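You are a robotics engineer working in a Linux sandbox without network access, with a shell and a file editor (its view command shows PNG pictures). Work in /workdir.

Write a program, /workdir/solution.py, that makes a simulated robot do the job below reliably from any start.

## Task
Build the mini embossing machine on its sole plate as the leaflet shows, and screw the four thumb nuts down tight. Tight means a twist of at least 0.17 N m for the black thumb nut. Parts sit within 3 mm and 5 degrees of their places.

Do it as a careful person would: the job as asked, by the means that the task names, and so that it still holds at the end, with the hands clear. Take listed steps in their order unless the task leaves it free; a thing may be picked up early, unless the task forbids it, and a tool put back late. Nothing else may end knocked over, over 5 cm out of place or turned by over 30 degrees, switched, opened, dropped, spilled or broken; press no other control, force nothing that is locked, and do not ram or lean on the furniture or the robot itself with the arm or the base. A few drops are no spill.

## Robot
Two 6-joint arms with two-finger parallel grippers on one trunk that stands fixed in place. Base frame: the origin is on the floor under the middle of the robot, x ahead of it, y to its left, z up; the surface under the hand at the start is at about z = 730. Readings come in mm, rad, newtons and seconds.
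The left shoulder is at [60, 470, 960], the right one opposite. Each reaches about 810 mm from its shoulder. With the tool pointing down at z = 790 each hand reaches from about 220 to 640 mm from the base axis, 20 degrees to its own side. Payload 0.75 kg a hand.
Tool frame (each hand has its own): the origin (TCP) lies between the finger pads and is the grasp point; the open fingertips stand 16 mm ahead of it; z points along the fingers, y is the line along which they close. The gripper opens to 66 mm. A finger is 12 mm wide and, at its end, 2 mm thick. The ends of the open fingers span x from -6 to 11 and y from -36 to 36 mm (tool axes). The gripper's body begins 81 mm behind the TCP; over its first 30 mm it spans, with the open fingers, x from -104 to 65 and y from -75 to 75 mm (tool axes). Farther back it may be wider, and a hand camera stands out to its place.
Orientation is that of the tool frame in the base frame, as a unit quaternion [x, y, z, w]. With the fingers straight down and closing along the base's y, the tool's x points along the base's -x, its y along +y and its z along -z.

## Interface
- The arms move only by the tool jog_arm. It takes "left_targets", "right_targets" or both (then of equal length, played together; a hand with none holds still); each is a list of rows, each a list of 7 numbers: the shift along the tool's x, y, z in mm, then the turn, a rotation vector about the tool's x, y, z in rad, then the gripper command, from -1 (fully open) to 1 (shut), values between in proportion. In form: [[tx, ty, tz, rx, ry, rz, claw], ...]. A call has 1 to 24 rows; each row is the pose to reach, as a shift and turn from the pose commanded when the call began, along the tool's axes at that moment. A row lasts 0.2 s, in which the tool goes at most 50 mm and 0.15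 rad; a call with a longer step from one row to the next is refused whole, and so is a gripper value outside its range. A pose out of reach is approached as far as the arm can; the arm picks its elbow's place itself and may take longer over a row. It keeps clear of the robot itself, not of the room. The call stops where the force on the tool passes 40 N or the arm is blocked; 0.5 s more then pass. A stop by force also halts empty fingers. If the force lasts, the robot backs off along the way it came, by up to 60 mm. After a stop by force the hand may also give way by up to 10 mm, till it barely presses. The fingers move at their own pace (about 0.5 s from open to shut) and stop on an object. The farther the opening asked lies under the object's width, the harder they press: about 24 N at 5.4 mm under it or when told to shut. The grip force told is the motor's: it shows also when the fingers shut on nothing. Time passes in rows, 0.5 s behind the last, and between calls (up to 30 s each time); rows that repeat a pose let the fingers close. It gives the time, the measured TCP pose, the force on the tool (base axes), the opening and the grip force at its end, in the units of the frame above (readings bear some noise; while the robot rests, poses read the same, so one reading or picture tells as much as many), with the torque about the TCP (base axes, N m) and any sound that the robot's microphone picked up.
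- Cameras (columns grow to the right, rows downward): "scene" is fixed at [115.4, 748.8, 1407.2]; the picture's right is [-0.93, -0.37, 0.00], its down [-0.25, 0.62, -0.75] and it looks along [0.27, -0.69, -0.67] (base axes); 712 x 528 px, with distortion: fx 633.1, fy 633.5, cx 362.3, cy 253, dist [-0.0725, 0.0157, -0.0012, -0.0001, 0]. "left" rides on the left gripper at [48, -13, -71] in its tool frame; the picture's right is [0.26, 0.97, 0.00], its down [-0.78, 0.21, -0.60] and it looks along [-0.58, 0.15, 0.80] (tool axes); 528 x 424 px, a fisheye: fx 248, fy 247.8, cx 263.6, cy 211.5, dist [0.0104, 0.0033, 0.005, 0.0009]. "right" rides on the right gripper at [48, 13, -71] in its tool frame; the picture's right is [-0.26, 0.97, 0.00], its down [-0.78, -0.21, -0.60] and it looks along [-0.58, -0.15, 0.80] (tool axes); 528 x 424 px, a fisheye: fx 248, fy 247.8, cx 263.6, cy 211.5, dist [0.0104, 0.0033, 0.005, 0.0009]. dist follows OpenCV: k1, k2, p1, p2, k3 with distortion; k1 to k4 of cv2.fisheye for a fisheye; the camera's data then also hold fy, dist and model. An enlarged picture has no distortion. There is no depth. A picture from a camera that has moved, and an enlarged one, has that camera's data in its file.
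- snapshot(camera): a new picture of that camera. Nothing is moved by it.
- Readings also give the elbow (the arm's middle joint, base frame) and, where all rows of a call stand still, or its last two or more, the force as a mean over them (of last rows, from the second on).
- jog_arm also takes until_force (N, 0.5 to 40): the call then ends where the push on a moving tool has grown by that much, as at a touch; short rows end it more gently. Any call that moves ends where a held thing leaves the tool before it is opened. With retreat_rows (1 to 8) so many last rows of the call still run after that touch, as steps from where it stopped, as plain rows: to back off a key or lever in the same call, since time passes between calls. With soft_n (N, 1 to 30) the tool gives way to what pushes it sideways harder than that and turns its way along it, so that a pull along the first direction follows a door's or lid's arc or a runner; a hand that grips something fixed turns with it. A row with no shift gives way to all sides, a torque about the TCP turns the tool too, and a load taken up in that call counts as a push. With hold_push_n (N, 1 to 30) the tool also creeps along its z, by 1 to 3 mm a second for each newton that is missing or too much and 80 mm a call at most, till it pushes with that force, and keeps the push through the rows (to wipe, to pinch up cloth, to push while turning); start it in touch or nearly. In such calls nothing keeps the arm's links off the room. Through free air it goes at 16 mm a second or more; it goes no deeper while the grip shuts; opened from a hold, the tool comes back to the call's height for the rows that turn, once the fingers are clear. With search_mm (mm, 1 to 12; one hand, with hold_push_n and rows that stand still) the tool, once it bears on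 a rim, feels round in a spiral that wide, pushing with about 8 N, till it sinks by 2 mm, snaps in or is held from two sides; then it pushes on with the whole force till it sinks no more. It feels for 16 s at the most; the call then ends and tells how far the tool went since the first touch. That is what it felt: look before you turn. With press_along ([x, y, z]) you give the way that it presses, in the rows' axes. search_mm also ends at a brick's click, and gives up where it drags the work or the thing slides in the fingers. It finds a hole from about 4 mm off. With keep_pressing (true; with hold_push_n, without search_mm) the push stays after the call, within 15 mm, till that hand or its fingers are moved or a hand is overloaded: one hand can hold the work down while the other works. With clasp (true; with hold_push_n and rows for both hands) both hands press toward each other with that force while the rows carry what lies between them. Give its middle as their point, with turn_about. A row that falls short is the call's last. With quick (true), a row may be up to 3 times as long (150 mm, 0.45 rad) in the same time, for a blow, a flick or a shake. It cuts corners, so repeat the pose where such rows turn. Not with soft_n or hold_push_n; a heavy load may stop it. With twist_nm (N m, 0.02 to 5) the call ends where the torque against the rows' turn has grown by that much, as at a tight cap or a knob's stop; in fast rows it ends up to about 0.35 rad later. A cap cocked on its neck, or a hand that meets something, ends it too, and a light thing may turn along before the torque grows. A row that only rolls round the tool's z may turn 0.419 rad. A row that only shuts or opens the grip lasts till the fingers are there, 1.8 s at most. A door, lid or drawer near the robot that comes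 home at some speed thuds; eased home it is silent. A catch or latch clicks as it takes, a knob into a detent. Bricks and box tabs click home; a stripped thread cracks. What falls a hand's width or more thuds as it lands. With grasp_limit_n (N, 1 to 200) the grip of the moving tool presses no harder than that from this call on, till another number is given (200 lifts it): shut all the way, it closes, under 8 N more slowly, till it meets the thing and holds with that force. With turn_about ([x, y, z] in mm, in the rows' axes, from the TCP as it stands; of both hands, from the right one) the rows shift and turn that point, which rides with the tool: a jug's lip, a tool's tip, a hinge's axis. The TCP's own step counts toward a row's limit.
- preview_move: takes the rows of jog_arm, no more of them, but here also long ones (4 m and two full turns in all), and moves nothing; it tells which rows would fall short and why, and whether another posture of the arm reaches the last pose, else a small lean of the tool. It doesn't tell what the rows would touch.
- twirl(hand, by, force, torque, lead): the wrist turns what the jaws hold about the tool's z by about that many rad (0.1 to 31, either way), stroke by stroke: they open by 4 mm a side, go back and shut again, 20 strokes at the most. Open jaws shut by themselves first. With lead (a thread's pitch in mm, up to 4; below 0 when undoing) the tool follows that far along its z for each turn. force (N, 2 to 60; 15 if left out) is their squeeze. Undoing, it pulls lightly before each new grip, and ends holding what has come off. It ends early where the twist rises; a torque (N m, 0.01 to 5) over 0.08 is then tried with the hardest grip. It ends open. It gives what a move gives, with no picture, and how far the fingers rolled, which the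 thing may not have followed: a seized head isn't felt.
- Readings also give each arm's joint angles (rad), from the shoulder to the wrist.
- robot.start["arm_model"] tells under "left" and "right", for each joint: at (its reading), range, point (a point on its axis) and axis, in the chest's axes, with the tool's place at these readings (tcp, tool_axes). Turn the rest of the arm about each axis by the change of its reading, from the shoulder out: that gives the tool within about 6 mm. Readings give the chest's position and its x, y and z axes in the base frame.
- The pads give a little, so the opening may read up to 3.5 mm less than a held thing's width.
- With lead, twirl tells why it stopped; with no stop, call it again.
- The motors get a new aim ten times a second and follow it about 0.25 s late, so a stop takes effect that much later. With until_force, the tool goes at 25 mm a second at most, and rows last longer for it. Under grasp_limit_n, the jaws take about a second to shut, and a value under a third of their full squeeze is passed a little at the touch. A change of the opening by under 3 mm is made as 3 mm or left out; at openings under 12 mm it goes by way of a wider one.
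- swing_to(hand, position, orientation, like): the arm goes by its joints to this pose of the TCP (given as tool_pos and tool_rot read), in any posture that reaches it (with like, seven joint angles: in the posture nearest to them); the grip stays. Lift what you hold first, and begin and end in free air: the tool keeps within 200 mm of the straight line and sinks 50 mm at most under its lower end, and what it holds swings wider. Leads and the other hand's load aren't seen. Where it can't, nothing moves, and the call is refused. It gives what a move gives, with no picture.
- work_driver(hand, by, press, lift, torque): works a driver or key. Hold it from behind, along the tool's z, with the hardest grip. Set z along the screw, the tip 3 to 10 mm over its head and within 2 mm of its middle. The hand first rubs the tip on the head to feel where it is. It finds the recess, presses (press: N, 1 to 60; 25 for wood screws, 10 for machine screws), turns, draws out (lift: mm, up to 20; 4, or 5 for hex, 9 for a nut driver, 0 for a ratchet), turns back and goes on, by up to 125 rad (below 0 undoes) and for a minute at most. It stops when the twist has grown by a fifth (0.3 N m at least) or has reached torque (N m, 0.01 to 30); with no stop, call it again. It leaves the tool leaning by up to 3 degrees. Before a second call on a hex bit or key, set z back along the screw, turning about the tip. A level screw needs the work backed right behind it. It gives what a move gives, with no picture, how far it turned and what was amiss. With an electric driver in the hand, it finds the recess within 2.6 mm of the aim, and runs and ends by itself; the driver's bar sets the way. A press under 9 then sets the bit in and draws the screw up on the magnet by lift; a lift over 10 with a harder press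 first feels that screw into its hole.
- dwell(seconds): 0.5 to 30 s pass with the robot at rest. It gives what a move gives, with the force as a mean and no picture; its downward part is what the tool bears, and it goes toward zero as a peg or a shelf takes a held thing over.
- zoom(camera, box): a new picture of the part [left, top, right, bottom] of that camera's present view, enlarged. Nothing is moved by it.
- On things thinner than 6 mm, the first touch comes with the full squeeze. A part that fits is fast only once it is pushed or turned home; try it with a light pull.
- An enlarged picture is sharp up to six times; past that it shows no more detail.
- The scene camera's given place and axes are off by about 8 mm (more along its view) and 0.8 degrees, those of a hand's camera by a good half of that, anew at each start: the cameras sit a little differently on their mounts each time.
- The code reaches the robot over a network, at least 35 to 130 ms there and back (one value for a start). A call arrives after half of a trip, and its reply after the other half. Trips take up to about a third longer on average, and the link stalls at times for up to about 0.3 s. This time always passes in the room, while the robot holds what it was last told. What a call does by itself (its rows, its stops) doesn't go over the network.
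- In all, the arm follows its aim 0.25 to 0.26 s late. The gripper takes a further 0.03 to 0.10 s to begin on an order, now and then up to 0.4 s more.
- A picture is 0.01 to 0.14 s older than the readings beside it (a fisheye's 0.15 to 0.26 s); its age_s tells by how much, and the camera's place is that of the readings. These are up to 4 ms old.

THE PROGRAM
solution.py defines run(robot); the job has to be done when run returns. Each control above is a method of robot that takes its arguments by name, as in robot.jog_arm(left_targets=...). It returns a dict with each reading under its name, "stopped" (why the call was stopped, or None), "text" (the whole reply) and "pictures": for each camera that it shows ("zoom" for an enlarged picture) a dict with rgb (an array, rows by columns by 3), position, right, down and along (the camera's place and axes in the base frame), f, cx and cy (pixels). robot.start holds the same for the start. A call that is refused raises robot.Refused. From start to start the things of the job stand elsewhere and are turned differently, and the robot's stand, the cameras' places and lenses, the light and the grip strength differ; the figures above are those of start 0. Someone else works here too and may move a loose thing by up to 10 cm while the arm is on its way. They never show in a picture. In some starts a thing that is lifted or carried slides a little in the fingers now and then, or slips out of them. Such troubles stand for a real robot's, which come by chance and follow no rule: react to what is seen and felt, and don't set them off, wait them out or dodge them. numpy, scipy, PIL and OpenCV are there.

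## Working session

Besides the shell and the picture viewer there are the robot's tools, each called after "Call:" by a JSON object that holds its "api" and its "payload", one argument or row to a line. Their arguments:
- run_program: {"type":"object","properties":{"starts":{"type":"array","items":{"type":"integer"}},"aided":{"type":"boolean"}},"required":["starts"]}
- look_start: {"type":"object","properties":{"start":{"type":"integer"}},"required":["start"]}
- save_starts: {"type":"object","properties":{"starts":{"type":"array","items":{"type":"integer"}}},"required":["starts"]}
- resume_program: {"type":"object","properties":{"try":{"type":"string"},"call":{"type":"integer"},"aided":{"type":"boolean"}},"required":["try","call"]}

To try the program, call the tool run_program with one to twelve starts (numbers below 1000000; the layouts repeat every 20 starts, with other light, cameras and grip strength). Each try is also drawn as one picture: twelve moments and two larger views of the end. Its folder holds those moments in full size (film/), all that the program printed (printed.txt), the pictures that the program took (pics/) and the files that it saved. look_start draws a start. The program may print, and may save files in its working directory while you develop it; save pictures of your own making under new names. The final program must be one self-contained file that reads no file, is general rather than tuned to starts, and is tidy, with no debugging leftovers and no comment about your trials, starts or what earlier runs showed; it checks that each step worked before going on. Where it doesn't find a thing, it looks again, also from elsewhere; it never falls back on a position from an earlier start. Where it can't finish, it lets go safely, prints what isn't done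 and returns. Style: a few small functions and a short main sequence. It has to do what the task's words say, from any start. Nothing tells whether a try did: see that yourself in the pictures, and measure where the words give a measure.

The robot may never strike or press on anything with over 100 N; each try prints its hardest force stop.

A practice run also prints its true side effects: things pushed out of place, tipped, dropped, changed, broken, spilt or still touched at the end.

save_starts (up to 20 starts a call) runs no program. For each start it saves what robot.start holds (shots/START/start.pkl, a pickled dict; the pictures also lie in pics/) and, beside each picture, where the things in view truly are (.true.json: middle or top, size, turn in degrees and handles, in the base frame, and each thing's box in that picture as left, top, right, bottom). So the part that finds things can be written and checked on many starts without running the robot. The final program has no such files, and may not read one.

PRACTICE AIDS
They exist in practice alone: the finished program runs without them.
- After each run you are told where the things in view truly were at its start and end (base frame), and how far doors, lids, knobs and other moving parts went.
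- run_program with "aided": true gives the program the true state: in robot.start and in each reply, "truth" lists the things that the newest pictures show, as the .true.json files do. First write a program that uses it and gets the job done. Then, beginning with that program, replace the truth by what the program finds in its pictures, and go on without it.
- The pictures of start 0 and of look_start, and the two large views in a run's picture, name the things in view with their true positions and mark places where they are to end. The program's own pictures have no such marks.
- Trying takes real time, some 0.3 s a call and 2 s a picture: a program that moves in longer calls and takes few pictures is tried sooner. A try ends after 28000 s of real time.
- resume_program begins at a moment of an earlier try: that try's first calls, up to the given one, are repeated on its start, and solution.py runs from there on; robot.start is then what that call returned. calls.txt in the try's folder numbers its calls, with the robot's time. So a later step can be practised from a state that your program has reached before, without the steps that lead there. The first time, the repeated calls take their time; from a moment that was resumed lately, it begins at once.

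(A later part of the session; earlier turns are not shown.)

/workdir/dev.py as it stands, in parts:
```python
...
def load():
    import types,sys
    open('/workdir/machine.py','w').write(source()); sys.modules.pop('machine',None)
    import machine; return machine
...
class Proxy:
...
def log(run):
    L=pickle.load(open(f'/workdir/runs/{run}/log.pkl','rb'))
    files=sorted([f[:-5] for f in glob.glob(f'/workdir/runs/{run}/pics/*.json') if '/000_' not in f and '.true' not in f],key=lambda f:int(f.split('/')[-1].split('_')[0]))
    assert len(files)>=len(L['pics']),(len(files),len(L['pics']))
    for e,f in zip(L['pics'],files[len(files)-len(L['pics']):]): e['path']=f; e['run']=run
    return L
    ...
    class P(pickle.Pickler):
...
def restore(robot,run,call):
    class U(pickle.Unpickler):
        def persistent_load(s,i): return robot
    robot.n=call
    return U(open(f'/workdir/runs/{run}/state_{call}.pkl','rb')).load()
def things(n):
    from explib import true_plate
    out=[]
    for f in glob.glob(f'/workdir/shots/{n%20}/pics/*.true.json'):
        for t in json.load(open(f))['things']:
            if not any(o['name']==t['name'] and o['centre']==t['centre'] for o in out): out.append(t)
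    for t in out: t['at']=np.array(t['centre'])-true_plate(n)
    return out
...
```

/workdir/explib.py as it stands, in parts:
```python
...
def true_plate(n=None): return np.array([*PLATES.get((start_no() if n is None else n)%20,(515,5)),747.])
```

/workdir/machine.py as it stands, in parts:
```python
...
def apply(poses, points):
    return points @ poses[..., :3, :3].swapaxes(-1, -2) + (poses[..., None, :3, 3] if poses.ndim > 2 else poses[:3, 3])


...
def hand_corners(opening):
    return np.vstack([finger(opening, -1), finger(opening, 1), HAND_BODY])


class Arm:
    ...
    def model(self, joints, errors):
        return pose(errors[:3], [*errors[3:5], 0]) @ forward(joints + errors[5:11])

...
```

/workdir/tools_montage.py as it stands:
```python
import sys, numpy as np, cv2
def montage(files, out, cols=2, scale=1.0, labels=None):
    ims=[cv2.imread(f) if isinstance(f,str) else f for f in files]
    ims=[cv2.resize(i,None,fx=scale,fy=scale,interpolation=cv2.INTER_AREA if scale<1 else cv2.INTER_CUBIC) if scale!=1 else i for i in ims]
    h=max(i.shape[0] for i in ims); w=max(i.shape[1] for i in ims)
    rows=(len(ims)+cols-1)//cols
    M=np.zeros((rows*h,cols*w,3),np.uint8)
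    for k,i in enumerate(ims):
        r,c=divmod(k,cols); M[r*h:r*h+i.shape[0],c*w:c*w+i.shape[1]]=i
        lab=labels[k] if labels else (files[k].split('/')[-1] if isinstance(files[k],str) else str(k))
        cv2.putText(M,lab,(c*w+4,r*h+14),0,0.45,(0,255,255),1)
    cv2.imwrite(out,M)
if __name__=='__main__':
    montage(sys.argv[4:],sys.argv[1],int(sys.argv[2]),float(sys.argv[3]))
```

Call:
{"api": "run_program", "payload": {
  "starts": [0,2,7,11],
  "aided": true
}}

```text
start 0: the program ran to its end; ended at 360 s after 366 calls; force stops 0; side effects: none; picture: runs/026_start0/film.png
truly, at the start (base frame, mm): teal bearing block middle [291.0, 74.0, 757.0], turned -5.0 degrees; teal bearing block middle [495.0, -109.0, 757.0], turned 16.0 degrees; cream bearing block middle [515.0, 108.0, 768.0], turned -50.0 degrees; cream bearing block middle [379.0, 214.0, 768.0], turned 155.0 degrees; orange bearing block middle [530.0, 201.0, 759.0], turned -26.0 degrees; orange bearing block middle [409.0, 311.0, 759.0], turned -7.0 degrees; plain steel roller middle [506.0, -245.0, 769.0], turned -90.0 degrees; roller with crank middle [435.0, -261.0, 780.0], turned -90.0 degrees; cream feed bed middle [537.0, 308.0, 762.0], turned -135.0 degrees; cream feed bed middle [372.0, 404.0, 754.0], turned 86.0 degrees; teal machine hood middle [315.0, -170.0, 768.0], turned -90.0 degrees; black thumb nut middle [342.0, -401.0, 740.0], turned 149.0 degrees; black thumb nut middle [410.0, -397.0, 740.0], turned 100.0 degrees; black thumb nut middle [394.0, -214.0, 757.0], turned -91.0 degrees; black thumb nut middle [338.0, -349.0, 757.0], turned 78.0 degrees; sole plate middle [415.0, 5.0, 802.0], turned -90.0 degrees
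truly, at the end (base frame, mm): teal bearing block middle [291.0, 74.0, 757.0], turned -5.0 degrees; teal bearing block middle [495.0, -109.0, 757.0], turned 16.0 degrees; cream bearing block middle [515.0, 108.0, 768.0], turned -50.0 degrees; cream bearing block middle [379.0, 214.0, 768.0], turned 155.0 degrees; orange bearing block middle [530.0, 201.0, 759.0], turned -26.0 degrees; orange bearing block middle [409.0, 311.0, 759.0], turned -7.0 degrees; plain steel roller middle [506.0, -245.0, 769.0], turned -90.0 degrees; roller with crank middle [435.0, -261.0, 780.0], turned -90.0 degrees; cream feed bed middle [537.0, 308.0, 762.0], turned -135.0 degrees; cream feed bed middle [372.0, 404.0, 754.0], turned 87.0 degrees; teal machine hood middle [315.0, -170.0, 768.0], turned -90.0 degrees; black thumb nut middle [443.0, -41.0, 865.0], turned -71.0 degrees; black thumb nut middle [443.0, 51.0, 865.0], turned -3.0 degrees; black thumb nut middle [387.0, 51.0, 865.0], turned -73.0 degrees; black thumb nut middle [387.0, -41.0, 865.0], turned -67.0 degrees; yellow t-shirt middle [585.0, 516.0, 758.0], its own corners (two of the hem, then the upper outer ends) [[648.0, 498.0, 732.0], [619.0, 585.0, 732.0], [589.0, 612.0, 731.0], [629.0, 434.0, 731.0]], the middle of its top edge [485.0, 537.0, 732.0], 21% lying open
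sim 360
real 457 cpu 54

start 2: the program ran to its end; ended at 1227 s after 1031 calls; force stops 5, the hardest at 40 N; side effects: none; picture: runs/026_start2/film.png
truly, at the start (base frame, mm): teal bearing block middle [388.0, 131.0, 757.0], turned -18.0 degrees; teal bearing block middle [560.0, -80.0, 757.0], turned -91.0 degrees; cream bearing block middle [639.0, 50.0, 768.0], turned -167.0 degrees; cream bearing block middle [399.0, 308.0, 768.0], turned 61.0 degrees; orange bearing block middle [605.0, 365.0, 759.0], turned 96.0 degrees; orange bearing block middle [678.0, 248.0, 737.0], turned -1.0 degrees; plain steel roller middle [606.0, -245.0, 769.0], turned -90.0 degrees; roller with crank middle [535.0, -261.0, 780.0], turned -90.0 degrees; cream feed bed middle [526.0, 285.0, 762.0], turned -87.0 degrees; cream feed bed middle [499.0, 373.0, 762.0], turned 16.0 degrees; teal machine hood middle [415.0, -170.0, 768.0], turned -90.0 degrees; black thumb nut middle [615.0, -333.0, 757.0], turned 158.0 degrees; black thumb nut middle [498.0, -341.0, 757.0], turned 176.0 degrees; black thumb nut middle [471.0, -385.0, 740.0], turned 115.0 degrees; black thumb nut middle [550.0, -364.0, 757.0], turned -74.0 degrees; embossing machine board middle [490.0, 5.0, 764.0], turned -90.0 degrees
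truly, at the end (base frame, mm): teal bearing block middle [385.0, 133.0, 757.0], turned -25.0 degrees; teal bearing block middle [560.0, -80.0, 757.0], turned -91.0 degrees; cream bearing block middle [639.0, 50.0, 768.0], turned -167.0 degrees; cream bearing block middle [399.0, 308.0, 768.0], turned 61.0 degrees; orange bearing block middle [605.0, 365.0, 759.0], turned 96.0 degrees; orange bearing block middle [678.0, 248.0, 737.0], turned -1.0 degrees; plain steel roller middle [606.0, -245.0, 769.0], turned -90.0 degrees; roller with crank middle [535.0, -261.0, 780.0], turned -90.0 degrees; cream feed bed middle [526.0, 285.0, 762.0], turned -88.0 degrees; cream feed bed middle [499.0, 373.0, 762.0], turned 16.0 degrees; teal machine hood middle [415.0, -170.0, 768.0], turned -90.0 degrees; black thumb nut middle [389.0, 18.0, 757.0], turned 148.0 degrees; black thumb nut middle [642.0, -1.0, 757.0], turned 29.0 degrees; black thumb nut middle [587.0, 107.0, 869.0], turned -12.0 degrees; black thumb nut middle [399.0, 64.0, 758.0], turned -25.0 degrees; embossing machine board middle [490.0, 5.0, 764.0], turned -90.0 degrees
EXC SystemExit('watchdog')
real 1200 cpu 116

start 7: the program ran to its end; ended at 1072 s after 841 calls; force stops 0; side effects: none; picture: runs/026_start7/film.png
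truly, at the start (base frame, mm): teal bearing block middle [364.0, 159.0, 757.0], turned 19.0 degrees; teal bearing block middle [676.0, -296.0, 737.0], turned 15.0 degrees; cream bearing block middle [543.0, 139.0, 768.0], turned 145.0 degrees; cream bearing block middle [574.0, 249.0, 768.0], turned -117.0 degrees; orange bearing block middle [641.0, 307.0, 759.0], turned -167.0 degrees; orange bearing block middle [469.0, 361.0, 759.0], turned 30.0 degrees; plain steel roller middle [606.0, -245.0, 769.0], turned -90.0 degrees; roller with crank middle [535.0, -261.0, 780.0], turned -90.0 degrees; cream feed bed middle [563.0, 351.0, 762.0], turned 55.0 degrees; cream feed bed middle [387.0, 339.0, 762.0], turned 173.0 degrees; teal machine hood middle [415.0, -170.0, 768.0], turned -90.0 degrees; black thumb nut middle [479.0, -401.0, 740.0], turned -158.0 degrees; black thumb nut middle [606.0, -352.0, 757.0], turned -139.0 degrees; black thumb nut middle [422.0, -292.0, 757.0], turned 87.0 degrees; black thumb nut middle [422.0, -401.0, 740.0], turned 21.0 degrees; embossing machine board middle [490.0, 5.0, 764.0], turned -90.0 degrees
truly, at the end (base frame, mm): teal bearing block middle [364.0, 159.0, 757.0], turned 19.0 degrees; teal bearing block middle [676.0, -296.0, 737.0], turned 15.0 degrees; cream bearing block middle [566.0, 177.0, 768.0], turned 151.0 degrees; cream bearing block middle [574.0, 249.0, 768.0], turned -117.0 degrees; orange bearing block middle [641.0, 307.0, 759.0], turned -167.0 degrees; orange bearing block middle [469.0, 361.0, 759.0], turned 30.0 degrees; plain steel roller middle [606.0, -245.0, 769.0], turned -90.0 degrees; roller with crank middle [535.0, -261.0, 780.0], turned -90.0 degrees; cream feed bed middle [563.0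, 351.0, 762.0], turned 55.0 degrees; cream feed bed middle [387.0, 339.0, 762.0], turned 173.0 degrees; teal machine hood middle [415.0, -170.0, 768.0], turned -90.0 degrees; black thumb nut middle [525.0, 94.0, 771.0], turned -4.0 degrees; black thumb nut middle [525.0, 36.0, 771.0], turned 39.0 degrees; black thumb nut middle [501.0, 67.0, 772.0], turned -99.0 degrees; black thumb nut middle [479.0, 26.0, 872.0], turned -115.0 degrees; sole plate middle [515.0, 61.0, 806.0], turned -170.0 degrees
EXC SystemExit('watchdog')
real 1200 cpu 84

start 11: the program ran to its end; ended at 1180 s after 891 calls; force stops 0; side effects: none; picture: runs/026_start11/film.png
truly, at the start (base frame, mm): teal bearing block middle [317.0, -61.0, 757.0], turned -173.0 degrees; teal bearing block middle [584.0, -65.0, 757.0], turned -12.0 degrees; cream bearing block middle [587.0, 123.0, 754.0], turned -28.0 degrees; cream bearing block middle [457.0, 318.0, 768.0], turned 130.0 degrees; orange bearing block middle [522.0, 225.0, 759.0], turned -100.0 degrees; orange bearing block middle [401.0, 405.0, 751.0], turned -143.0 degrees; plain steel roller middle [556.0, -245.0, 769.0], turned -90.0 degrees; roller with crank middle [485.0, -261.0, 780.0], turned -90.0 degrees; cream feed bed middle [578.0, 299.0, 762.0], turned -35.0 degrees; cream feed bed middle [380.0, 325.0, 762.0], turned 90.0 degrees; teal machine hood middle [365.0, -170.0, 768.0], turned -90.0 degrees; black thumb nut middle [541.0, -335.0, 757.0], turned -39.0 degrees; black thumb nut middle [404.0, -325.0, 757.0], turned -61.0 degrees; black thumb nut middle [382.0, -379.0, 740.0], turned -167.0 degrees; black thumb nut middle [358.0, -334.0, 757.0], turned -69.0 degrees; sole plate middle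 [465.0, 5.0, 802.0], turned -90.0 degrees
truly, at the end (base frame, mm): teal bearing block middle [320.0, -59.0, 757.0], turned -174.0 degrees; teal bearing block middle [587.0, -66.0, 757.0], turned -13.0 degrees; cream bearing block middle [592.0, 122.0, 754.0], turned -12.0 degrees; cream bearing block middle [463.0, 318.0, 768.0], turned 130.0 degrees; orange bearing block middle [528.0, 225.0, 759.0], turned -101.0 degrees; orange bearing block middle [422.0, 427.0, 737.0], turned -131.0 degrees; plain steel roller middle [556.0, -246.0, 769.0], turned -91.0 degrees; roller with crank middle [486.0, -261.0, 780.0], turned -91.0 degrees; cream feed bed middle [584.0, 298.0, 762.0], turned -36.0 degrees; cream feed bed middle [387.0, 326.0, 762.0], turned 89.0 degrees; teal machine hood middle [367.0, -168.0, 768.0], turned -91.0 degrees; black thumb nut middle [496.0, -41.0, 865.0], turned -143.0 degrees; black thumb nut middle [496.0, 0.0, 767.0], turned 89.0 degrees; black thumb nut middle [441.0, 52.0, 865.0], turned 44.0 degrees; black thumb nut middle [497.0, 51.0, 865.0], turned 7.0 degrees; sole plate middle [468.0, 6.0, 802.0], turned -91.0 degrees
EXC SystemExit('watchdog')
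real 1200 cpu 96
```

```bash
cd /workdir && for s in 0 2; do echo == $s; grep -h 'TRUE\|VARIANT\|RISE\|inspect\|SAY' runs/026_start$s/log.txt | cut -c1-120 | head -44; done
```

```text
== 0
[172 t=158] VARIANT 0 [-1.3 -1.5  0. ] lean 8
[173 t=158] TRUE mouth [ -1.   -3.  114.5] 1 model [ -1.5  -2.  113.9]
[175 t=159] TRUE low [ -1.   -1.  110.5] 1 model [ -1.   -0.6 109.9]
[177 t=163] TRUE turned [  0.   -1.  107.5] 0 model [  0.6  -0.4 106.9]
[179 t=164] TRUE pulled [ -3.    1.  111.5] 2 model [ -2.9   1.  111.5]
[179 t=164] RISE 4.5
[191 t=178] VARIANT 0 [0. 0. 0.] lean 7
[192 t=178] TRUE mouth [ -1.   -1.  114.5] 1 model [ -0.8  -0.2 114. ]
[194 t=179] TRUE low [  0.    0.  107.5] 0 model [  0.6   0.1 107.4]
[196 t=182] TRUE turned [  0.    0.  107.5] 0 model [  0.8  -0.6 107.3]
[198 t=183] TRUE pulled [ -1.    0.  107.5] 0 model [  0.3  -0.7 107.7]
[198 t=183] RISE 0.3
[200 t=184] TRUE back [  0.    0.  107.5] 0 model [  0.5  -0.7 107.6]
[205 t=189]  inspect [-0.2 -1.1  4.3 -0.1  1.2  6.2] share 0.74
[227 t=216] VARIANT 0 [-0.4  3.   0. ] lean 38
[228 t=216] TRUE mouth [  0.    3.  112.5] 0 model [ -0.5   2.7 112.4]
[230 t=218] TRUE low [  2.    3.  110.5] 1 model [  2.2   3.5 110.9]
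[232 t=220] TRUE turned [  2.    3.  110.5] 0 model [  2.5   3.3 110.9]
[234 t=222] TRUE pulled [  1.    3.  115.5] 0 model [  1.2   3.6 116.2]
[234 t=222] RISE 5.3
[243 t=230] VARIANT 0 [0. 0. 0.] lean 39
[244 t=230] TRUE mouth [  0.    0.  113.5] 0 model [  0.6  -0.2 113.8]
[246 t=232] TRUE low [  0.    1.  107.5] 0 model [  0.2   0.8 108.4]
[248 t=235] TRUE turned [  0.    0.  107.5] 0 model [  0.2   0.5 107.8]
[250 t=237] TRUE pulled [ -1.   -2.  109.5] 1 model [ -1.   -1.4 110.7]
[250 t=237] RISE 2.9
[252 t=238] TRUE back [  0.   -1.  108.5] 1 model [  0.3   0.1 109.2]
[257 t=242]  inspect [ 0.5 -1.8  4.5  0.7 -0.4  2.5] share 0.81
[280 t=270] VARIANT 0 [0. 0. 0.] lean 8
[281 t=270] TRUE mouth [  0.    1.  114.5] 0 model [ -1.2  -0.4 113.6]
[283 t=271] TRUE low [  1.    2.  110.5] 1 model [  0.1   1.9 109.6]
[285 t=275] TRUE turned [  1.   -1.  110.5] 1 model [  1.7   0.1 109.7]
[287 t=276] TRUE pulled [  1.   -1.  116.5] 0 model [  1.    0.4 116.3]
[287 t=276] RISE 6.5
[298 t=293] VARIANT 0 [0. 0. 0.] lean 8
[299 t=293] TRUE mouth [ -1.    1.  114.5] 0 model [ -0.1  -0.  113.6]
[301 t=294] TRUE low [ -1.    2.  110.5] 0 model [  0.1   1.3 109.3]
[303 t=297] TRUE turned [  0.    0.  107.5] 0 model [  0.   -0.9 106.9]
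[305 t=298] TRUE pulled [ -1.    0.  109.5] 0 model [ -1.2  -1.5 107.9]
[305 t=298] RISE 1.0
[307 t=299] TRUE back [  0.    1.  109.5] 1 model [  0.   -0.3 108.4]
[312 t=304]  inspect [-1.1  0.9  4.8 -0.2  2.6  7.3] share 0.72
[332 t=327] VARIANT 0 [4.  0.4 0. ] lean 30
[333 t=327] TRUE mouth [  3.   -1.  111.5] 0 model [  3.   -0.9 112. ]
== 2
[152 t=157] VARIANT 0 [-0.1  2.   0. ] lean 31
[153 t=157] TRUE mouth [  0.    1.  114.5] 1 model [  0.    2.2 114.8]
[155 t=158] TRUE low [  1.    1.  110.5] 1 model [  0.5   1.7 110.7]
[157 t=161] TRUE turned [  0.    0.  107.5] 0 model [  2.    0.9 108.9]
[159 t=163] TRUE pulled [ -1.    0.  108.5] 0 model [  0.7   1.  109.4]
[159 t=163] RISE 0.5
[161 t=164] TRUE back [  0.    0.  107.5] 0 model [  1.5   0.9 108.2]
[166 t=168]  inspect [ 0.3 -0.9  4.3  0.6 -0.2  2.8] share 0.78
[210 t=226] VARIANT 0 [-0.9  2.9  0. ] lean 23
[211 t=226] TRUE mouth [ -1.    2.  114.5] 1 model [ -0.6   2.4 114.5]
[213 t=228] TRUE low [ -1.    2.  110.5] 1 model [ -0.2   1.9 110.2]
[215 t=231] TRUE turned [ -1.    3.  110.5] 1 model [ -0.4   2.8 110.1]
[217 t=232] TRUE pulled [ -2.    3.  110.5] 1 model [ -1.4   3.  110.2]
[217 t=232] RISE 0.2
[219 t=234] TRUE back [ -1.    3.  110.5] 1 model [ -0.9   3.1 110.2]
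[231 t=251]  inspect [-0.2 -2.2 18.5 -3.2 -3.1 -0.3] share 0.29
[231 t=251] SAY Trying again: the thumb nut does not sit in its place.
[279 t=313] VARIANT 0 [ 0. -0.  0.] lean 38
[280 t=313] TRUE mouth [ -1.   -1.  112.5] 0 model [ -0.7  -0.7 113. ]
[282 t=314] TRUE low [  2.    0.  110.5] 1 model [  2.2   0.1 110.4]
[284 t=317] TRUE turned [  0.    0.  107.5] 0 model [  0.8  -0.1 107.9]
[286 t=318] TRUE pulled [ -1.    0.  114.5] 0 model [ -0.6   0.4 114.6]
[286 t=318] RISE 6.7
[297 t=330] VARIANT 0 [0. 0. 0.] lean 36
[298 t=330] TRUE mouth [  0.    0.  113.5] 0 model [  0.    0.2 113.6]
[300 t=332] TRUE low [  0.   -2.  110.5] 1 model [  0.5  -1.5 110.4]
[302 t=336] TRUE turned [  0.   -2.  110.5] 1 model [  0.1  -1.6 110.2]
[304 t=337] TRUE pulled [  1.   -1.  121.5] 1 model [  1.4  -0.7 121.7]
[304 t=337] RISE 11.5
[312 t=346] VARIANT 0 [0. 0. 0.] lean 37
[313 t=346] TRUE mouth [  0.    0.  114.5] 0 model [  0.    0.1 114.1]
[315 t=348] TRUE low [  0.    0.  107.5] 0 model [ -0.2   0.4 107.7]
[317 t=351] TRUE turned [  0.    0.  107.5] 0 model [  1.    0.3 107.3]
[319 t=352] TRUE pulled [ -1.    0.  111.5] 0 model [ -0.3   0.2 111.8]
[319 t=352] RISE 4.5
[330 t=371] SAY Trying again: the left arm met something on its way.
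[377 t=443] SAY Trying again: the fingers missed the thumb nut.
[387 t=454] SAY Trying again: the thumb nut is not where it was seen.
[436 t=525] SAY Trying again: the fingers missed the thumb nut.
[463 t=554] SAY Trying again: the thumb nut is not where it was seen.
[607 t=737] SAY Trying again: the fingers missed the thumb nut.
[939 t=1140] VARIANT 0 [3.4 2.2 0. ] lean 67
[940 t=1140] TRUE mouth [  2.   -1.  121.5] 0 model [  2.8  -1.7 120.9]
[942 t=1142] TRUE low [  4.   -2.  122.5] 1 model [  4.5  -1.9 121.8]
```

```bash
cd /workdir && for s in 7 11; do echo == $s; grep -h 'TRUE\|VARIANT\|RISE\|inspect\|SAY\|stopped\|FELT' runs/026_start$s/log.txt | cut -c1-150 | head -44; done; grep -h -A1 FELT runs/026_start11/log.txt | head -2
```

```text
== 7
[132 t=136] VARIANT 1 [-1.4 -1.4  0. ] lean 30
[133 t=136] TRUE mouth [ -1.   -3.  114.5] 1 model [ -0.8  -1.7 115.3]
[135 t=138] TRUE low [  0.   -2.  110.5] 1 model [ -0.6  -1.4 111.1]
[136 t=148]  FELT ['the right tool went since the first touch: [0.5, -6.9, -2.6]']
[137 t=148] TRUE felt [  0.   -8.  108.5] 4 model [  0.1  -7.6 108.8]
[139 t=152] TRUE turned [  0.   -3.  107.5] 2 model [  1.8  -2.4 107.8]
[141 t=153] TRUE pulled [  0.   -5.  107.5] 2 model [  1.3  -3.4 108. ]
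[141 t=153] RISE 0.2
[143 t=154] TRUE back [  0.   -3.  107.5] 1 model [  1.6  -2.3 107.5]
[148 t=158]  inspect [ 0.2 -1.2  5.2  0.6  0.  -0.3] share 0.82
[196 t=220] VARIANT 1 [ 2.4 -1.8  0. ] lean 23
[197 t=220] TRUE mouth [  0.   -5.  114.5] 3 model [  1.2  -4.7 114.3]
[199 t=221] TRUE low [  0.   -6.  114.5] 4 model [  2.4  -5.9 111.8]
[200 t=229]    jog l 2 tip [ 31.   39.7 121.4] lean 24 w 22.3 F [ 8.8 -9.4  4. ] M [0.4  0.26 0.11] stopped in row 2 (left hand): it sank and bears ag
[200 t=229]  FELT ['the left tool went since the first touch: [2.3, -0.3, -4.7]']
[201 t=229] TRUE felt [  0.   -5.  114.5] 4 model [  4.3  -6.2 107.8]
[203 t=232] TRUE turned [  0.   -5.  113.5] 4 model [  1.6 -10.8 106.3]
[205 t=233] TRUE pulled [  0.   -3.  119.5] 7 model [  1.   -8.6 112.7]
[205 t=233] RISE 6.4
[229 t=268] SAY Trying again: the thumb nut is not held in a way that gets it to its seat.
[279 t=335] VARIANT 1 [ 0. -0.  0.] lean 30
[280 t=335] TRUE mouth [ -1.    0.  110.5] 0 model [ -0.4   0.6 111.4]
[282 t=336] TRUE low [  0.    0.  111.5] 0 model [ -0.    0.7 111.7]
[283 t=341]    jog l 2 tip [ 36.9  43.3 110.6] lean 32 w 22.7 F [ 2.3 -0.9  0. ] M [0.13 0.04 0.02] stopped in row 2 (left hand): it sank and bears ag
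[283 t=341]  FELT ['the left tool went since the first touch: [1.8, 2.6, -6.8]']
[284 t=341] TRUE felt [ 7.  -3.  96.5] 2 model [ 8.2 -2.6 96.6]
[286 t=345] TRUE turned [ 4.  -3.  88.5] 1 model [ 4.5 -3.2 88.2]
[288 t=346] TRUE pulled [  5.   -3.  102.5] 0 model [  7.1  -4.3 104.1]
[288 t=346] RISE 15.9
[300 t=359] VARIANT 1 [0. 0. 0.] lean 31
[301 t=359] TRUE mouth [ -1.   -1.  113.5] 0 model [ -0.3  -0.2 114.2]
[303 t=360] TRUE low [ -1.   -2.  111.5] 1 model [ -0.5  -1.6 112.2]
[304 t=378]  FELT ['the left tool went since the first touch: [2.2, -2.7, -4.4]']
[305 t=378] TRUE felt [  2.   -5.  104.5] 8 model [  2.9  -5.3 103.9]
[307 t=381] TRUE turned [-6.  -3.  77.5] 11 model [-5.1 -4.8 77.7]
[309 t=382] TRUE pulled [-7.  -3.  84.5] 11 model [-5.6 -4.9 84.9]
[309 t=382] RISE 7.1
[321 t=394] VARIANT 1 [0. 0. 0.] lean 40
[322 t=394] TRUE mouth [  1.    0.  114.5] 0 model [  0.9  -0.1 114.2]
[324 t=395] TRUE low [  1.    0.  110.5] 0 model [  0.8   0.6 109.3]
[325 t=407]  FELT []
[326 t=407] TRUE felt [  9.  -73.  108.5] 5 model [ 1.1 -5.1 29.5]
[328 t=410] TRUE turned [-18.  -55.  114.5] 0 model [-0.9 -9.7 30.1]
[330 t=411] TRUE pulled [-18.  -55.  114.5] 0 model [-1.1 -8.6 30.5]
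== 11
[134 t=142] VARIANT 1 [1.4 1.4 0. ] lean 16
[135 t=142] TRUE mouth [  0.    0.  114.5] 1 model [ -0.2   0.2 114.7]
[137 t=144] TRUE low [  2.    0.  111.5] 1 model [  2.1   0.7 111.1]
[138 t=158]    jog r 2 tip [ 27.7 -51.8 123.5] lean 18 w 22.3 F [-17.3 -13.4  -5.1] M [ 0.26 -0.32 -0.09] stopped in row 2 (right hand): it sank and b
[138 t=158]  FELT ['the right tool went since the first touch: [-4.8, -9.5, -2.6]']
[139 t=158] TRUE felt [ -1.   -6.  110.5] 4 model [ -0.7  -6.3 108.2]
[141 t=162] TRUE turned [ -1.   -4.  110.5] 3 model [  0.8  -4.3 110.2]
[143 t=164] TRUE pulled [ -2.   -4.  113.5] 2 model [  0.2  -4.5 112.9]
[143 t=164] RISE 2.7
[145 t=165] TRUE back [ -1.   -4.  110.5] 3 model [  1.2  -3.8 110.1]
[157 t=182]  inspect [-0.3 -3.4 11.2 -1.  -0.7 -1. ] share 0.21
[157 t=182] SAY Trying again: the thumb nut does not sit in its place.
[196 t=234] VARIANT 1 [-3.  0.  0.] lean 23
[197 t=234] TRUE mouth [ -3.   -1.  112.5] 0 model [ -3.2  -0.2 113.4]
[199 t=235] TRUE low [ -3.    0.  110.5] 1 model [ -3.1  -0.  110.5]
[200 t=244]    jog r 2 tip [ 18.1 -45.7 113.9] lean 24 w 22.9 F [-6.2 -5.   0.5] M [ 0.19 -0.22 -0.03] stopped in row 2 (right hand): it sank and bear
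[200 t=244]  FELT ['the right tool went since the first touch: [-7.8, -0.3, -11.1]']
[201 t=244] TRUE felt [-11.    0.   99.5] 5 model [-10.2   0.4  99.5]
[203 t=247] TRUE turned [-12.    3.   99.5] 3 model [-10.6   2.7  99.6]
[205 t=248] TRUE pulled [-11.    4.  112.5] 3 model [-10.4   4.5 112. ]
[205 t=248] RISE 12.4
[217 t=261] VARIANT 1 [0. 0. 0.] lean 19
[218 t=261] TRUE mouth [  0.    0.  113.5] 1 model [ -0.   -0.5 113.3]
[220 t=262] TRUE low [  1.    0.  110.5] 1 model [  1.    0.7 110.1]
[221 t=271]    jog r 2 tip [ 28.8 -43.7 121.5] lean 20 w 22.6 F [2.7 3.5 1.8] M [ 0.15 -0.41 -0.1 ] stopped in row 2 (right hand): it sank and bears a
[221 t=271]  FELT ['the right tool went since the first touch: [-0.5, 0.7, -2.4]']
[222 t=271] TRUE felt [  1.    1.  107.5] 0 model [  0.4   1.9 107.6]
[224 t=275] TRUE turned [  0.    0.  107.5] 0 model [  2.2  -0.5 106.6]
[226 t=277] TRUE pulled [ -1.    0.  107.5] 0 model [  1.   -0.7 107.4]
[226 t=277] RISE 0.8
[228 t=278] TRUE back [ -1.    1.  108.5] 0 model [  1.4   0.  107.9]
[233 t=282]  inspect [-0.2 -1.6  3.8  0.4 -0.7 -1.6] share 0.79
[253 t=307] VARIANT 1 [-0. -0.  0.] lean 38
[254 t=307] TRUE mouth [  1.    1.  113.5] 1 model [  0.2   0.1 113.4]
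[256 t=308] TRUE low [  0.    1.  107.5] 0 model [  0.7   1.1 107.6]
[257 t=324]  FELT ['the right tool went since the first touch: [-1.3, 10.3, -0.4]']
[258 t=324] TRUE felt [  0.   11.  108.5] 5 model [  0.1  11.7 106.9]
[260 t=327] TRUE turned [  0.   11.  107.5] 5 model [  0.9  11.3 105.7]
[262 t=328] TRUE pulled [ -1.    9.  108.5] 4 model [ -0.3   9.1 106.3]
[262 t=328] RISE 0.7
[264 t=329] TRUE back [  0.   10.  107.5] 5 model [  0.9  10.  105.7]
[269 t=333]  inspect [ 0.3 -1.2  4.5  0.4  0.  -2.1] share 0.78
[289 t=357] VARIANT 1 [3.9 0.7 0. ] lean 8
[290 t=357] TRUE mouth [  3.    1.  114.5] 0 model [  4.2   0.3 114. ]
[138 t=158]  FELT ['the right tool went since the first touch: [-4.8, -9.5, -2.6]']
[138 t=158] time_s: 158.4 | left_tool_pos: [452.8, 347.7, 995.9] | left_tool_rot: [-0.303, 0.949, -0.049, 0.07] | left_wrist_force: [-0.4, 0.9, -0.3] | left_mean force: [-0.64, 0.04, -0.44] | left_moment: [-0.01, -0.06, -0.01] | left_width: 66.1 | left_grasp_force: 0.0 | left_joint angles: [0.302, 0.082, 0.0, 1.695, 0.002, 1.1
```

```bash
cd /workdir && grep -n 'met something' runs/025_start45/log.txt | head -3; awk -F'[][ ]' '$2>=672' runs/025_start45/log.txt | grep -B6 -m1 'met something' | cut -c1-260; awk -F'[][ ]' '$2>=610' runs/025_start55/log.txt | grep -B6 -m1 'met something' | cut -c1-260; grep -h 'stopped' runs/025_start4[27]/log.txt runs/025_start5[18]/log.txt | grep -v 'sank\|felt\|held from' | cut -c1-260; grep -B8 -m1 'met something' runs/026_start2/log.txt | cut -c1-200
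```

```text
693:[759 t=1091] SAY Trying again: the right arm met something on its way.
763:[844 t=1226] SAY Trying again: the right arm met something on its way.
833:[933 t=1363] SAY Trying again: the right arm met something on its way.
[754 t=1082]    jog l 7 tip [-31.2 437.8 180.9] lean 25 w 65.5 F [12.2 -3.8  0.1] M [-0.01  0.34  0.17] 
[755 t=1082] scan [ -20 -580] thumb nut
[756 t=1084]    jog l 5 tip [-11.1 342.2 239.4] lean 11 w 65.5 F [-13.2   3.8  -5.9] M [ 0.03 -0.31 -0.05] 
[757 t=1088]    jog r 21 tip [  -8.9 -500.1  187.2] lean 23 w 65.5 F [-5.5  0.3 -2.7] M [ 0.04  0.11 -0.04] stopped in row 20 (right hand): the force on the tool passed its limit at 40 N (the readings are from after the stop); the commanded pose is now the mea
[758 t=1090]    jog r 6 tip [  -9.1 -500.9  185.5] lean 24 w 65.5 F [-5.5  1.3 -3.9] M [-0.04 -0.15 -0.14] stopped in row 4 (right hand): the force on the tool passed its limit at 40 N (the readings are from after the stop); the commanded pose is now the measu
[759 t=1091]    jog r 6 tip [  -8.8 -501.2  184.3] lean 23 w 65.5 F [-2.2  0.2 -1.2] M [-0.04 -0.19 -0.06] stopped in row 4 (right hand): the force on the tool passed its limit at 40 N (the readings are from after the stop); the commanded pose is now the measu
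[759 t=1091] SAY Trying again: the right arm met something on its way.
[897 t=1228]    jog r 13 tip [  79.4 -478.4  178.1] lean 23 w 66.0 F [16.7  2.5 -1. ] M [-0.15  0.3  -0.13] 
[898 t=1228] scan [ 110 -220] thumb nut
[899 t=1231]    jog r 8 tip [ 103.5 -217.   173.2] lean 24 w 66.0 F [-23.  -18.5  -4.6] M [ 0.25 -0.16  0.16] 
[904 t=1231] scan [ -20 -580] thumb nut
[905 t=1237]    jog r 21 tip [  28.  -529.   167.1] lean 17 w 66.0 F [19.4 -3.3 -1.6] M [-0.14 -0.19  0.03] 
[906 t=1239]    jog r 7 tip [  -1.5 -522.4  181.9] lean 26 w 66.0 F [-6.1  0.7 -1.8] M [0.09 0.25 0.06] stopped in row 7 (right hand): the arm was blocked (hand on something outside); the commanded pose is now the measured one
[906 t=1239] SAY Trying again: the right arm met something on its way.
[375 t=477]    jog l 2 tip [40.7  3.3 44.3] lean 50 w 54.7 F [-9.4  3.4  0.6] M [-0.15  0.02 -0.1 ] stopped in row 2 (left hand): the force on the tool passed its limit at 40 N (the readings are from after the stop); the commanded pose is now the measured one
[342 t=459]    jog l 3 tip [ 37.  143.8  66.6] lean 38 w 32.0 F [20.3 -8.3 -0.6] M [ 0.04  0.29 -0.22] stopped in row 4 (left hand): the force on the tool passed its limit at 40 N (the readings are from after the stop); the commanded pose is now the measured o
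[357 t=480]    jog l 3 tip [ 44.  146.4  72. ] lean 37 w 32.0 F [16.6 -5.   1. ] M [ 0.    0.32 -0.23] stopped in row 4 (left hand): the force on the tool passed its limit at 40 N (the readings are from after the stop); the commanded pose is now the measured o
[404 t=518]    jog r 2 tip [ 2.7  1.5 67.5] lean 13 w 21.4 F [-4.4 -4.6  1. ] M [ 0.19 -0.2   0.  ] stopped in row 2 (right hand): the force on the tool passed its limit at 40 N (the readings are from after the stop); the commanded pose is now the measured one
[295 t=386]    jog r 2 tip [41.9  0.  38.4] lean 38 w 55.2 F [20.   9.8  1.5] M [-0.2   0.05  0.16] stopped in row 2 (right hand): the force on the tool passed its limit at 40 N (the readings are from after the stop); the commanded pose is now the measured one
[324 t=361]    jog l 3 tip [ 24.6  47.8 125.3] lean 32 w 22.4 F [-11.9  10.7  -5.2] M [-0.26 -0.48 -0.06] stopped in row 3 (left hand): the force on the tool passed its limit at 40 N (the readings are
[325 t=363]    jog l 8 tip [-142.4  -52.5  176.5] lean 39 w 13.5 F [ 2.4 -1.3  1.2] M [-0.52  0.19 -0.14] 
[326 t=365]    jog l 5 tip [-156.2  -74.7   92. ] lean 40 w 11.2 F [ -5.3 -12.6  12.7] M [ 0.32 -0.28 -0.18] 
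[327 t=367]    jog l 7 tip [-158.8  -68.8   86.5] lean 39 w 10.6 F [ -4.7 -26.8   9.8] M [-0.4  -0.28 -0.6 ] 
[327 t=367]  lower False [-13.9 -17.1  70.9]
[328 t=368]    jog l 1 tip [-133.4  -38.3   68.3] lean 37 w 40.6 F [ 0.7 -2.   3.5] M [-0.22 -0.09 -0.22] 
[329 t=370]    jog l 6 tip [-145.5  -43.1  114.2] lean 37 w 40.6 F [ 0.4  2.5 -7.8] M [-0.29 -0.09 -0.22] 
[330 t=371]    jog l 1 tip [-145.1  -43.7  117.1] lean 37 w 65.6 F [  4.1 -10.1  -4.4] M [0.23 0.02 0.19] 
[330 t=371] SAY Trying again: the left arm met something on its way.
```

```bash
cd /workdir && export OPENBLAS_NUM_THREADS=1; python3 - <<'EOF'
import cv2,glob
from tools_montage import montage
ims=[cv2.imread(f'shots/{n}/pics/000_scene.png') if glob.glob(f'shots/{n}/pics/000_scene.png') else cv2.imread(glob.glob(f'shots/{n}/pics/*scene.png')[0]) for n in range(20)]
montage(ims,'tmp/m.png',5,.55,[str(n) for n in range(20)])
EOF
```

```text
(no output)
```

View /workdir/tmp/m.png

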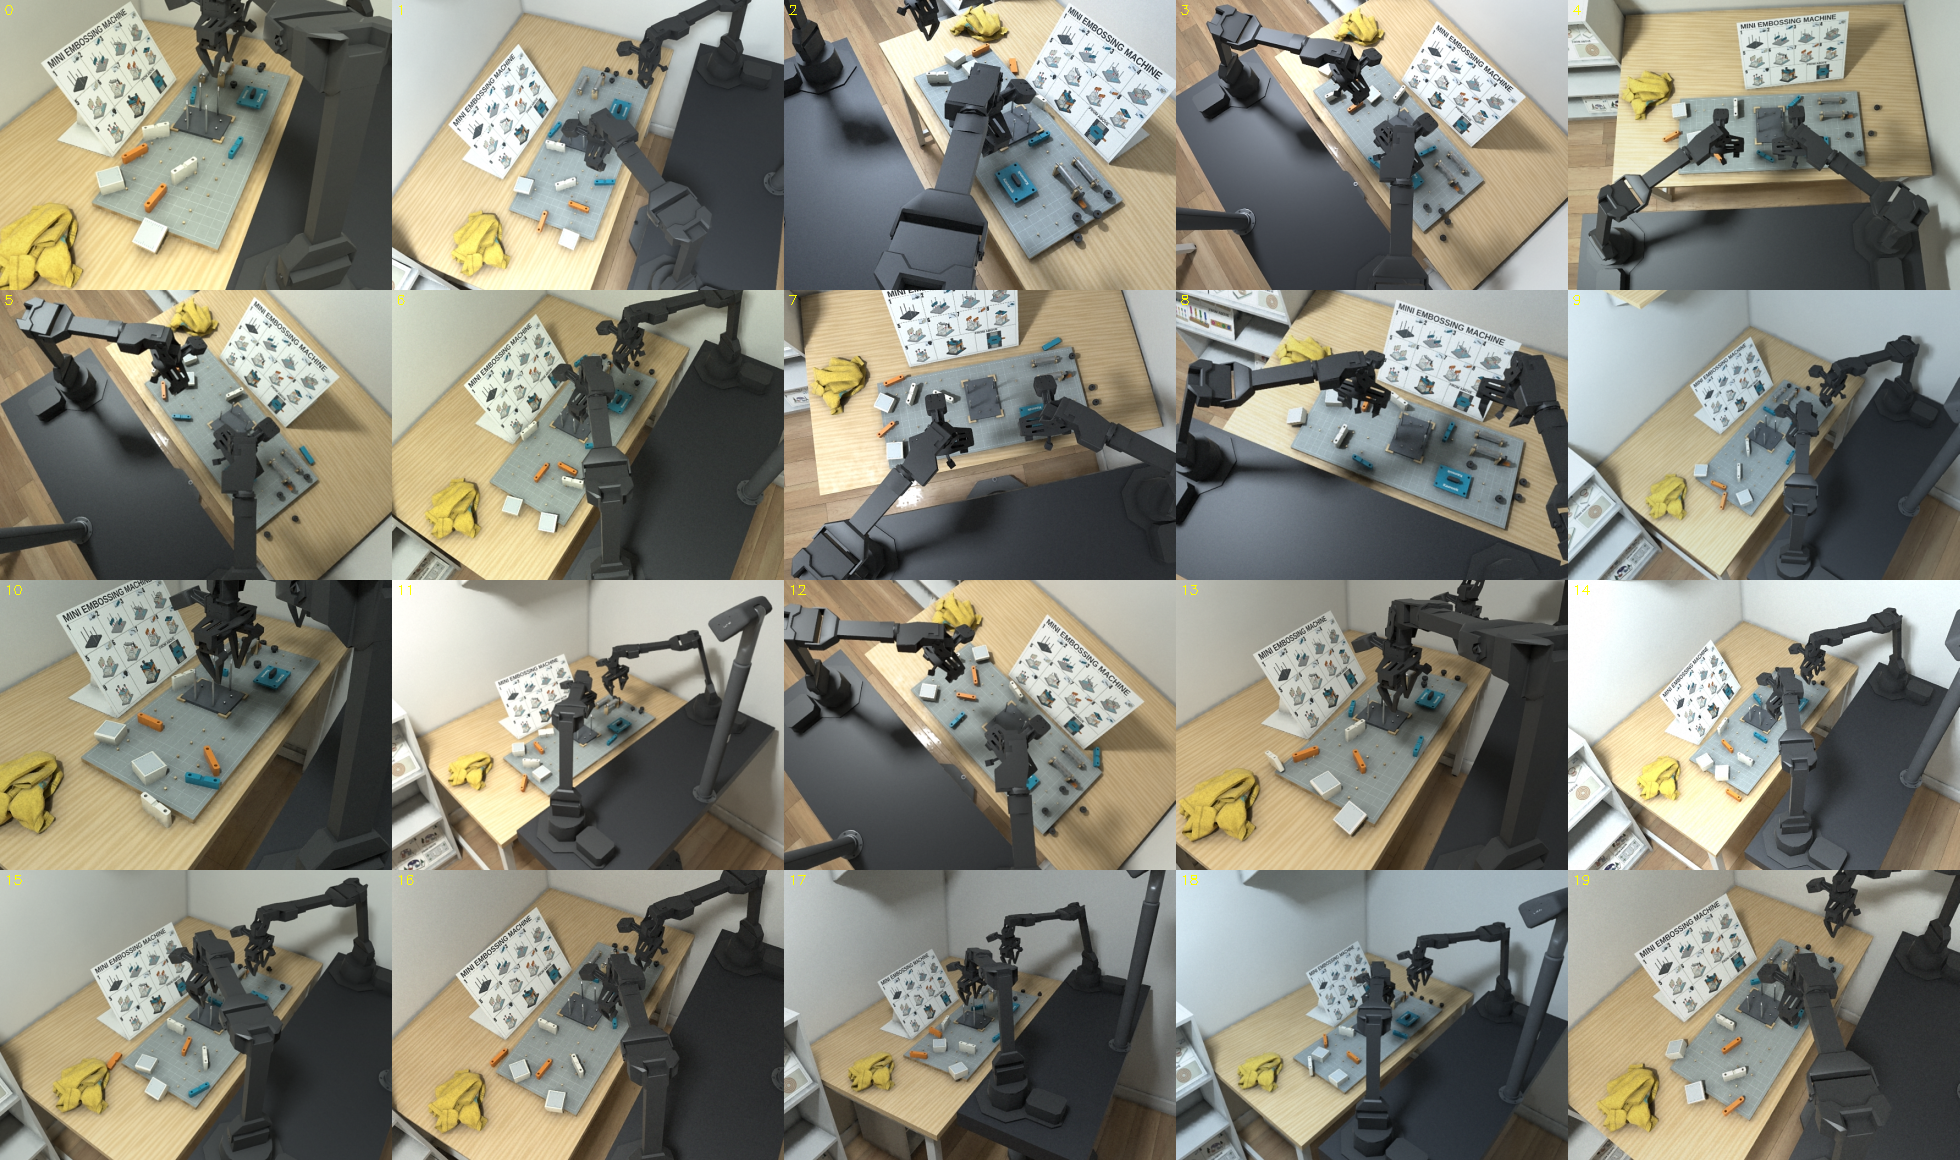

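```bash
cd /workdir && export OPENBLAS_NUM_THREADS=1; cat > t61.py <<'EOF'
import dev,pickle,numpy as np,glob,json
m=dev.load(); from machine import *
from explib import true_plate
class R: pass
for run,st,calls in (('025_start45',671,(757,758,759)),('025_start55',609,(906,))):
    b=dev.restore(R(),run,st); L=dev.log(run)
    for c in L['ctrl']:
        if c[0] in calls:
            a=b.arms[c[1]=='right']; T=a.model(c[8],a.errors); P=apply(T,hand_corners(66)); k=P[:,1].argmin()
            print(run,c[0],'min y',P[k].round(),'base',(P[k]+true_plate(int(run[-2:]))).round(),'wrist',apply(T,np.array([0,0,-200.])).round(), 'joints',c[8].round(2))
# how far in y does the hand get in all runs, and where do parts lie
for run in sorted(glob.glob('runs/02[25]_*')):
    run=run[5:]; n=int(run.split('start')[1]); st=sorted(glob.glob(f'runs/{run}/state_*.pkl'))
    try: b=dev.restore(R(),run,int(st[0].split('_')[-1][:-4]))
    except Exception as e: print(run,'x'); continue
    ys=[apply(b.arms[1].model(c[8],b.arms[1].errors),hand_corners(66))[:,1].min() for c in dev.log(run)['ctrl'] if c[1]=='right' and c[0]<600]
    print(run,'hand min y world',round(min(ys)),'base',round(min(ys)+true_plate(n)[1]))
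for n in range(20):
    t=[t for t in dev.things(n) if 'shirt' not in t['name']]; ys=[x['at'][1] for x in t]; xs=[x['at'][0] for x in t]
    print(n,true_plate(n)[:2],'y',round(min(ys)),round(max(ys)),'x',round(min(xs)),round(max(xs)),end=' | ')
EOF
python3 t61.py
```

```text
025_start45 757 min y [ -45. -651.  297.] base [ 420. -646. 1044.] wrist [ -71. -557.  380.] joints [-0.23  1.29  1.72  0.41  1.01  1.33]
025_start45 758 min y [ -52. -653.  292.] base [ 413. -648. 1039.] wrist [ -73. -559.  378.] joints [-0.24  1.29  1.73  0.43  1.    1.37]
025_start45 759 min y [ -53. -653.  290.] base [ 412. -648. 1037.] wrist [ -72. -559.  377.] joints [-0.24  1.28  1.73  0.42  1.    1.39]
025_start55 906 min y [  43. -671.  376.] base [ 508. -666. 1123.] wrist [  38. -608.  371.] joints [-0.26  0.95  1.25  0.27  1.58  0.29]
022_start1 hand min y world -646 base -641
022_start11 hand min y world -502 base -497
022_start15 hand min y world -499 base -494
022_start18 hand min y world -506 base -551
022_start4 hand min y world -513 base -608
022_start5 hand min y world -506 base -501
022_start6 hand min y world -518 base -513
022_start7 hand min y world -514 base -509
025_start41 hand min y world -627 base -622
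025_start42 hand min y world -510 base -505
025_start44 hand min y world -616 base -711
025_start45 hand min y world -638 base -633
025_start47 hand min y world -568 base -563
025_start51 hand min y world -523 base -518
025_start55 hand min y world -571 base -566
025_start58 hand min y world -582 base -627
0 [415.   5.] y -406 399 x -124 122 | 1 [515.   5.] y -417 392 x -151 116 | 2 [515.   5.] y -390 368 x -127 163 | 3 [465. -45.] y -434 420 x -167 93 | 4 [515. -95.] y -449 398 x -137 91 | 5 [465.   5.] y -428 398 x -155 165 | 6 [465.   5.] y -417 400 x -143 159 | 7 [515.   5.] y -406 356 x -151 161 | 8 [415. -95.] y -395 399 x -146 118 | 9 [515.   5.] y -457 385 x -168 126 | 10 [515.   5.] y -387 393 x -149 119 | 11 [465.   5.] y -384 400 x -148 122 | 12 [465. -45.] y -411 348 x -152 159 | 13 [515.   5.] y -415 390 x -166 151 | 14 [515.   5.] y -393 402 x -137 120 | 15 [465.   5.] y -430 388 x -159 167 | 16 [515.   5.] y -429 366 x -151 160 | 17 [465.   5.] y -482 357 x -170 98 | 18 [515. -45.] y -407 368 x -157 97 | 19 [515.   5.] y -390 388 x -156 157 | 
```

```bash
cd /workdir && export OPENBLAS_NUM_THREADS=1; grep -n 'PICK thumb\|PUT.*stop\|SAY' runs/025_start45/log.txt | cut -c1-200 | head -24;  grep -h 'PICK thumb' runs/025_start*/log.txt | grep -v 'tilt 0 ' | cut -c1-200
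```

```text
54:[130 t=143] PUT (array([-150.,    9.,    7.]), 'lean', 15, 'stop')
469:[512 t=747] PICK thumb nut [ -32. -427.   -6.] share 0.82 tilt 180 ('right', 'lean', 45, 'w', 23.0, 'open', 33.0, 'cost', 13.5, 'stop', 'skew', 0)
480:[523 t=762] PUT (array([-145.,  -60.,   11.]), 'lean', 45, 'stop')
495:[536 t=782] PICK thumb nut [-145.  -50.   11.] share 1.00 tilt 90 ('left', 'lean', 30, 'w', 23.0, 'open', 41.0, 'cost', 4.0, 'seat', 'skew', 0)
499:[541 t=790] SAY Trying again: the thumb nut is not where it was seen.
515:[566 t=820] PICK thumb nut [-154. -405.   -7.] share 0.77 tilt 0 ('right', 'lean', 22, 'w', 23.0, 'open', 41.0, 'cost', 1.6, 'seat', 'skew', 0)
558:[605 t=865] PICK thumb nut [  99. -333.   10.] share 0.78 tilt 0 ('right', 'lean', 45, 'w', 23.0, 'open', 41.0, 'cost', 4.5, 'seat', 'skew', 0)
590:[635 t=901] PICK thumb nut [ -28. -323.   10.] share 0.75 tilt 0 ('right', 'lean', 7, 'w', 23.0, 'open', 41.0, 'cost', 1.1, 'seat', 'skew', 0)
623:[671 t=950] SAY Trying again: the thumb nut does not sit in its place.
693:[759 t=1091] SAY Trying again: the right arm met something on its way.
763:[844 t=1226] SAY Trying again: the right arm met something on its way.
833:[933 t=1363] SAY Trying again: the right arm met something on its way.
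903:[1023 t=1501] SAY Trying again: the right arm met something on its way.
973:[1108 t=1636] SAY Trying again: the right arm met something on its way.
1043:[1193 t=1771] SAY Trying again: the right arm met something on its way.
1113:[1282 t=1908] SAY Trying again: the right arm met something on its way.
1189:[1379 t=2062] PICK thumb nut [-121. -111.   11.] share 0.90 tilt 90 ('right', 'lean', 30, 'w', 23.0, 'open', 41.0, 'cost', 3.4, 'seat', 'skew', 0)
1289:[1503 t=2249] SAY Trying again: no thumb nut is to be seen.
1361:[1592 t=2393] SAY Trying again: no thumb nut is to be seen.
1433:[1684 t=2540] SAY Trying again: no thumb nut is to be seen.
1505:[1773 t=2685] SAY Trying again: no thumb nut is to be seen.
1577:[1859 t=2830] SAY Trying again: no thumb nut is to be seen.
1649:[1947 t=2975] SAY Trying again: no thumb nut is to be seen.
1721:[2038 t=3124] SAY Trying again: no thumb nut is to be seen.
[507 t=704] PICK thumb nut [ -76. -416.   -6.] share 0.83 tilt 180 ('right', 'lean', 45, 'w', 23.0, 'open', 33.0, 'cost', 13.1, 'stop', 'skew', 0)
[531 t=740] PICK thumb nut [-145.    0.   11.] share 1.00 tilt 90 ('left', 'lean', 45, 'w', 23.0, 'open', 41.0, 'cost', 3.6, 'seat', 'skew', 0)
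[543 t=755] PICK thumb nut [  26. -385.   -5.] share 0.69 tilt 90 ('right', 'lean', 45, 'w', 23.0, 'open', 33.0, 'cost', 4.6, 'seat', 'skew', 0)
[628 t=870] PICK thumb nut [-125.  -63.   11.] share 0.69 tilt 90 ('left', 'lean', 23, 'w', 23.0, 'open', 41.0, 'cost', 3.8, 'seat', 'skew', 0)
[553 t=720] PICK thumb nut [  63. -449.   -7.] share 0.70 tilt 180 ('right', 'lean', 45, 'w', 23.0, 'open', 33.0, 'cost', 12.5, 'stop', 'skew', 0)
[577 t=756] PICK thumb nut [-145.  -50.   11.] share 1.00 tilt 90 ('right', 'lean', 22, 'w', 23.0, 'open', 41.0, 'cost', 3.2, 'seat', 'skew', 0)
[512 t=747] PICK thumb nut [ -32. -427.   -6.] share 0.82 tilt 180 ('right', 'lean', 45, 'w', 23.0, 'open', 33.0, 'cost', 13.5, 'stop', 'skew', 0)
[536 t=782] PICK thumb nut [-145.  -50.   11.] share 1.00 tilt 90 ('left', 'lean', 30, 'w', 23.0, 'open', 41.0, 'cost', 4.0, 'seat', 'skew', 0)
[1379 t=2062] PICK thumb nut [-121. -111.   11.] share 0.90 tilt 90 ('right', 'lean', 30, 'w', 23.0, 'open', 41.0, 'cost', 3.4, 'seat', 'skew', 0)
[528 t=735] PICK thumb nut [ -43. -430.   -5.] share 0.76 tilt 90 ('right', 'lean', 45, 'w', 23.0, 'open', 33.0, 'cost', 4.0, 'seat', 'skew', 0)
[626 t=861] PICK thumb nut [ -34. -395.   -6.] share 0.79 tilt 62 ('right', 'lean', 32, 'w', 23.0, 'open', 41.0, 'cost', 1.8, 'seat', 'skew', 0)
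```

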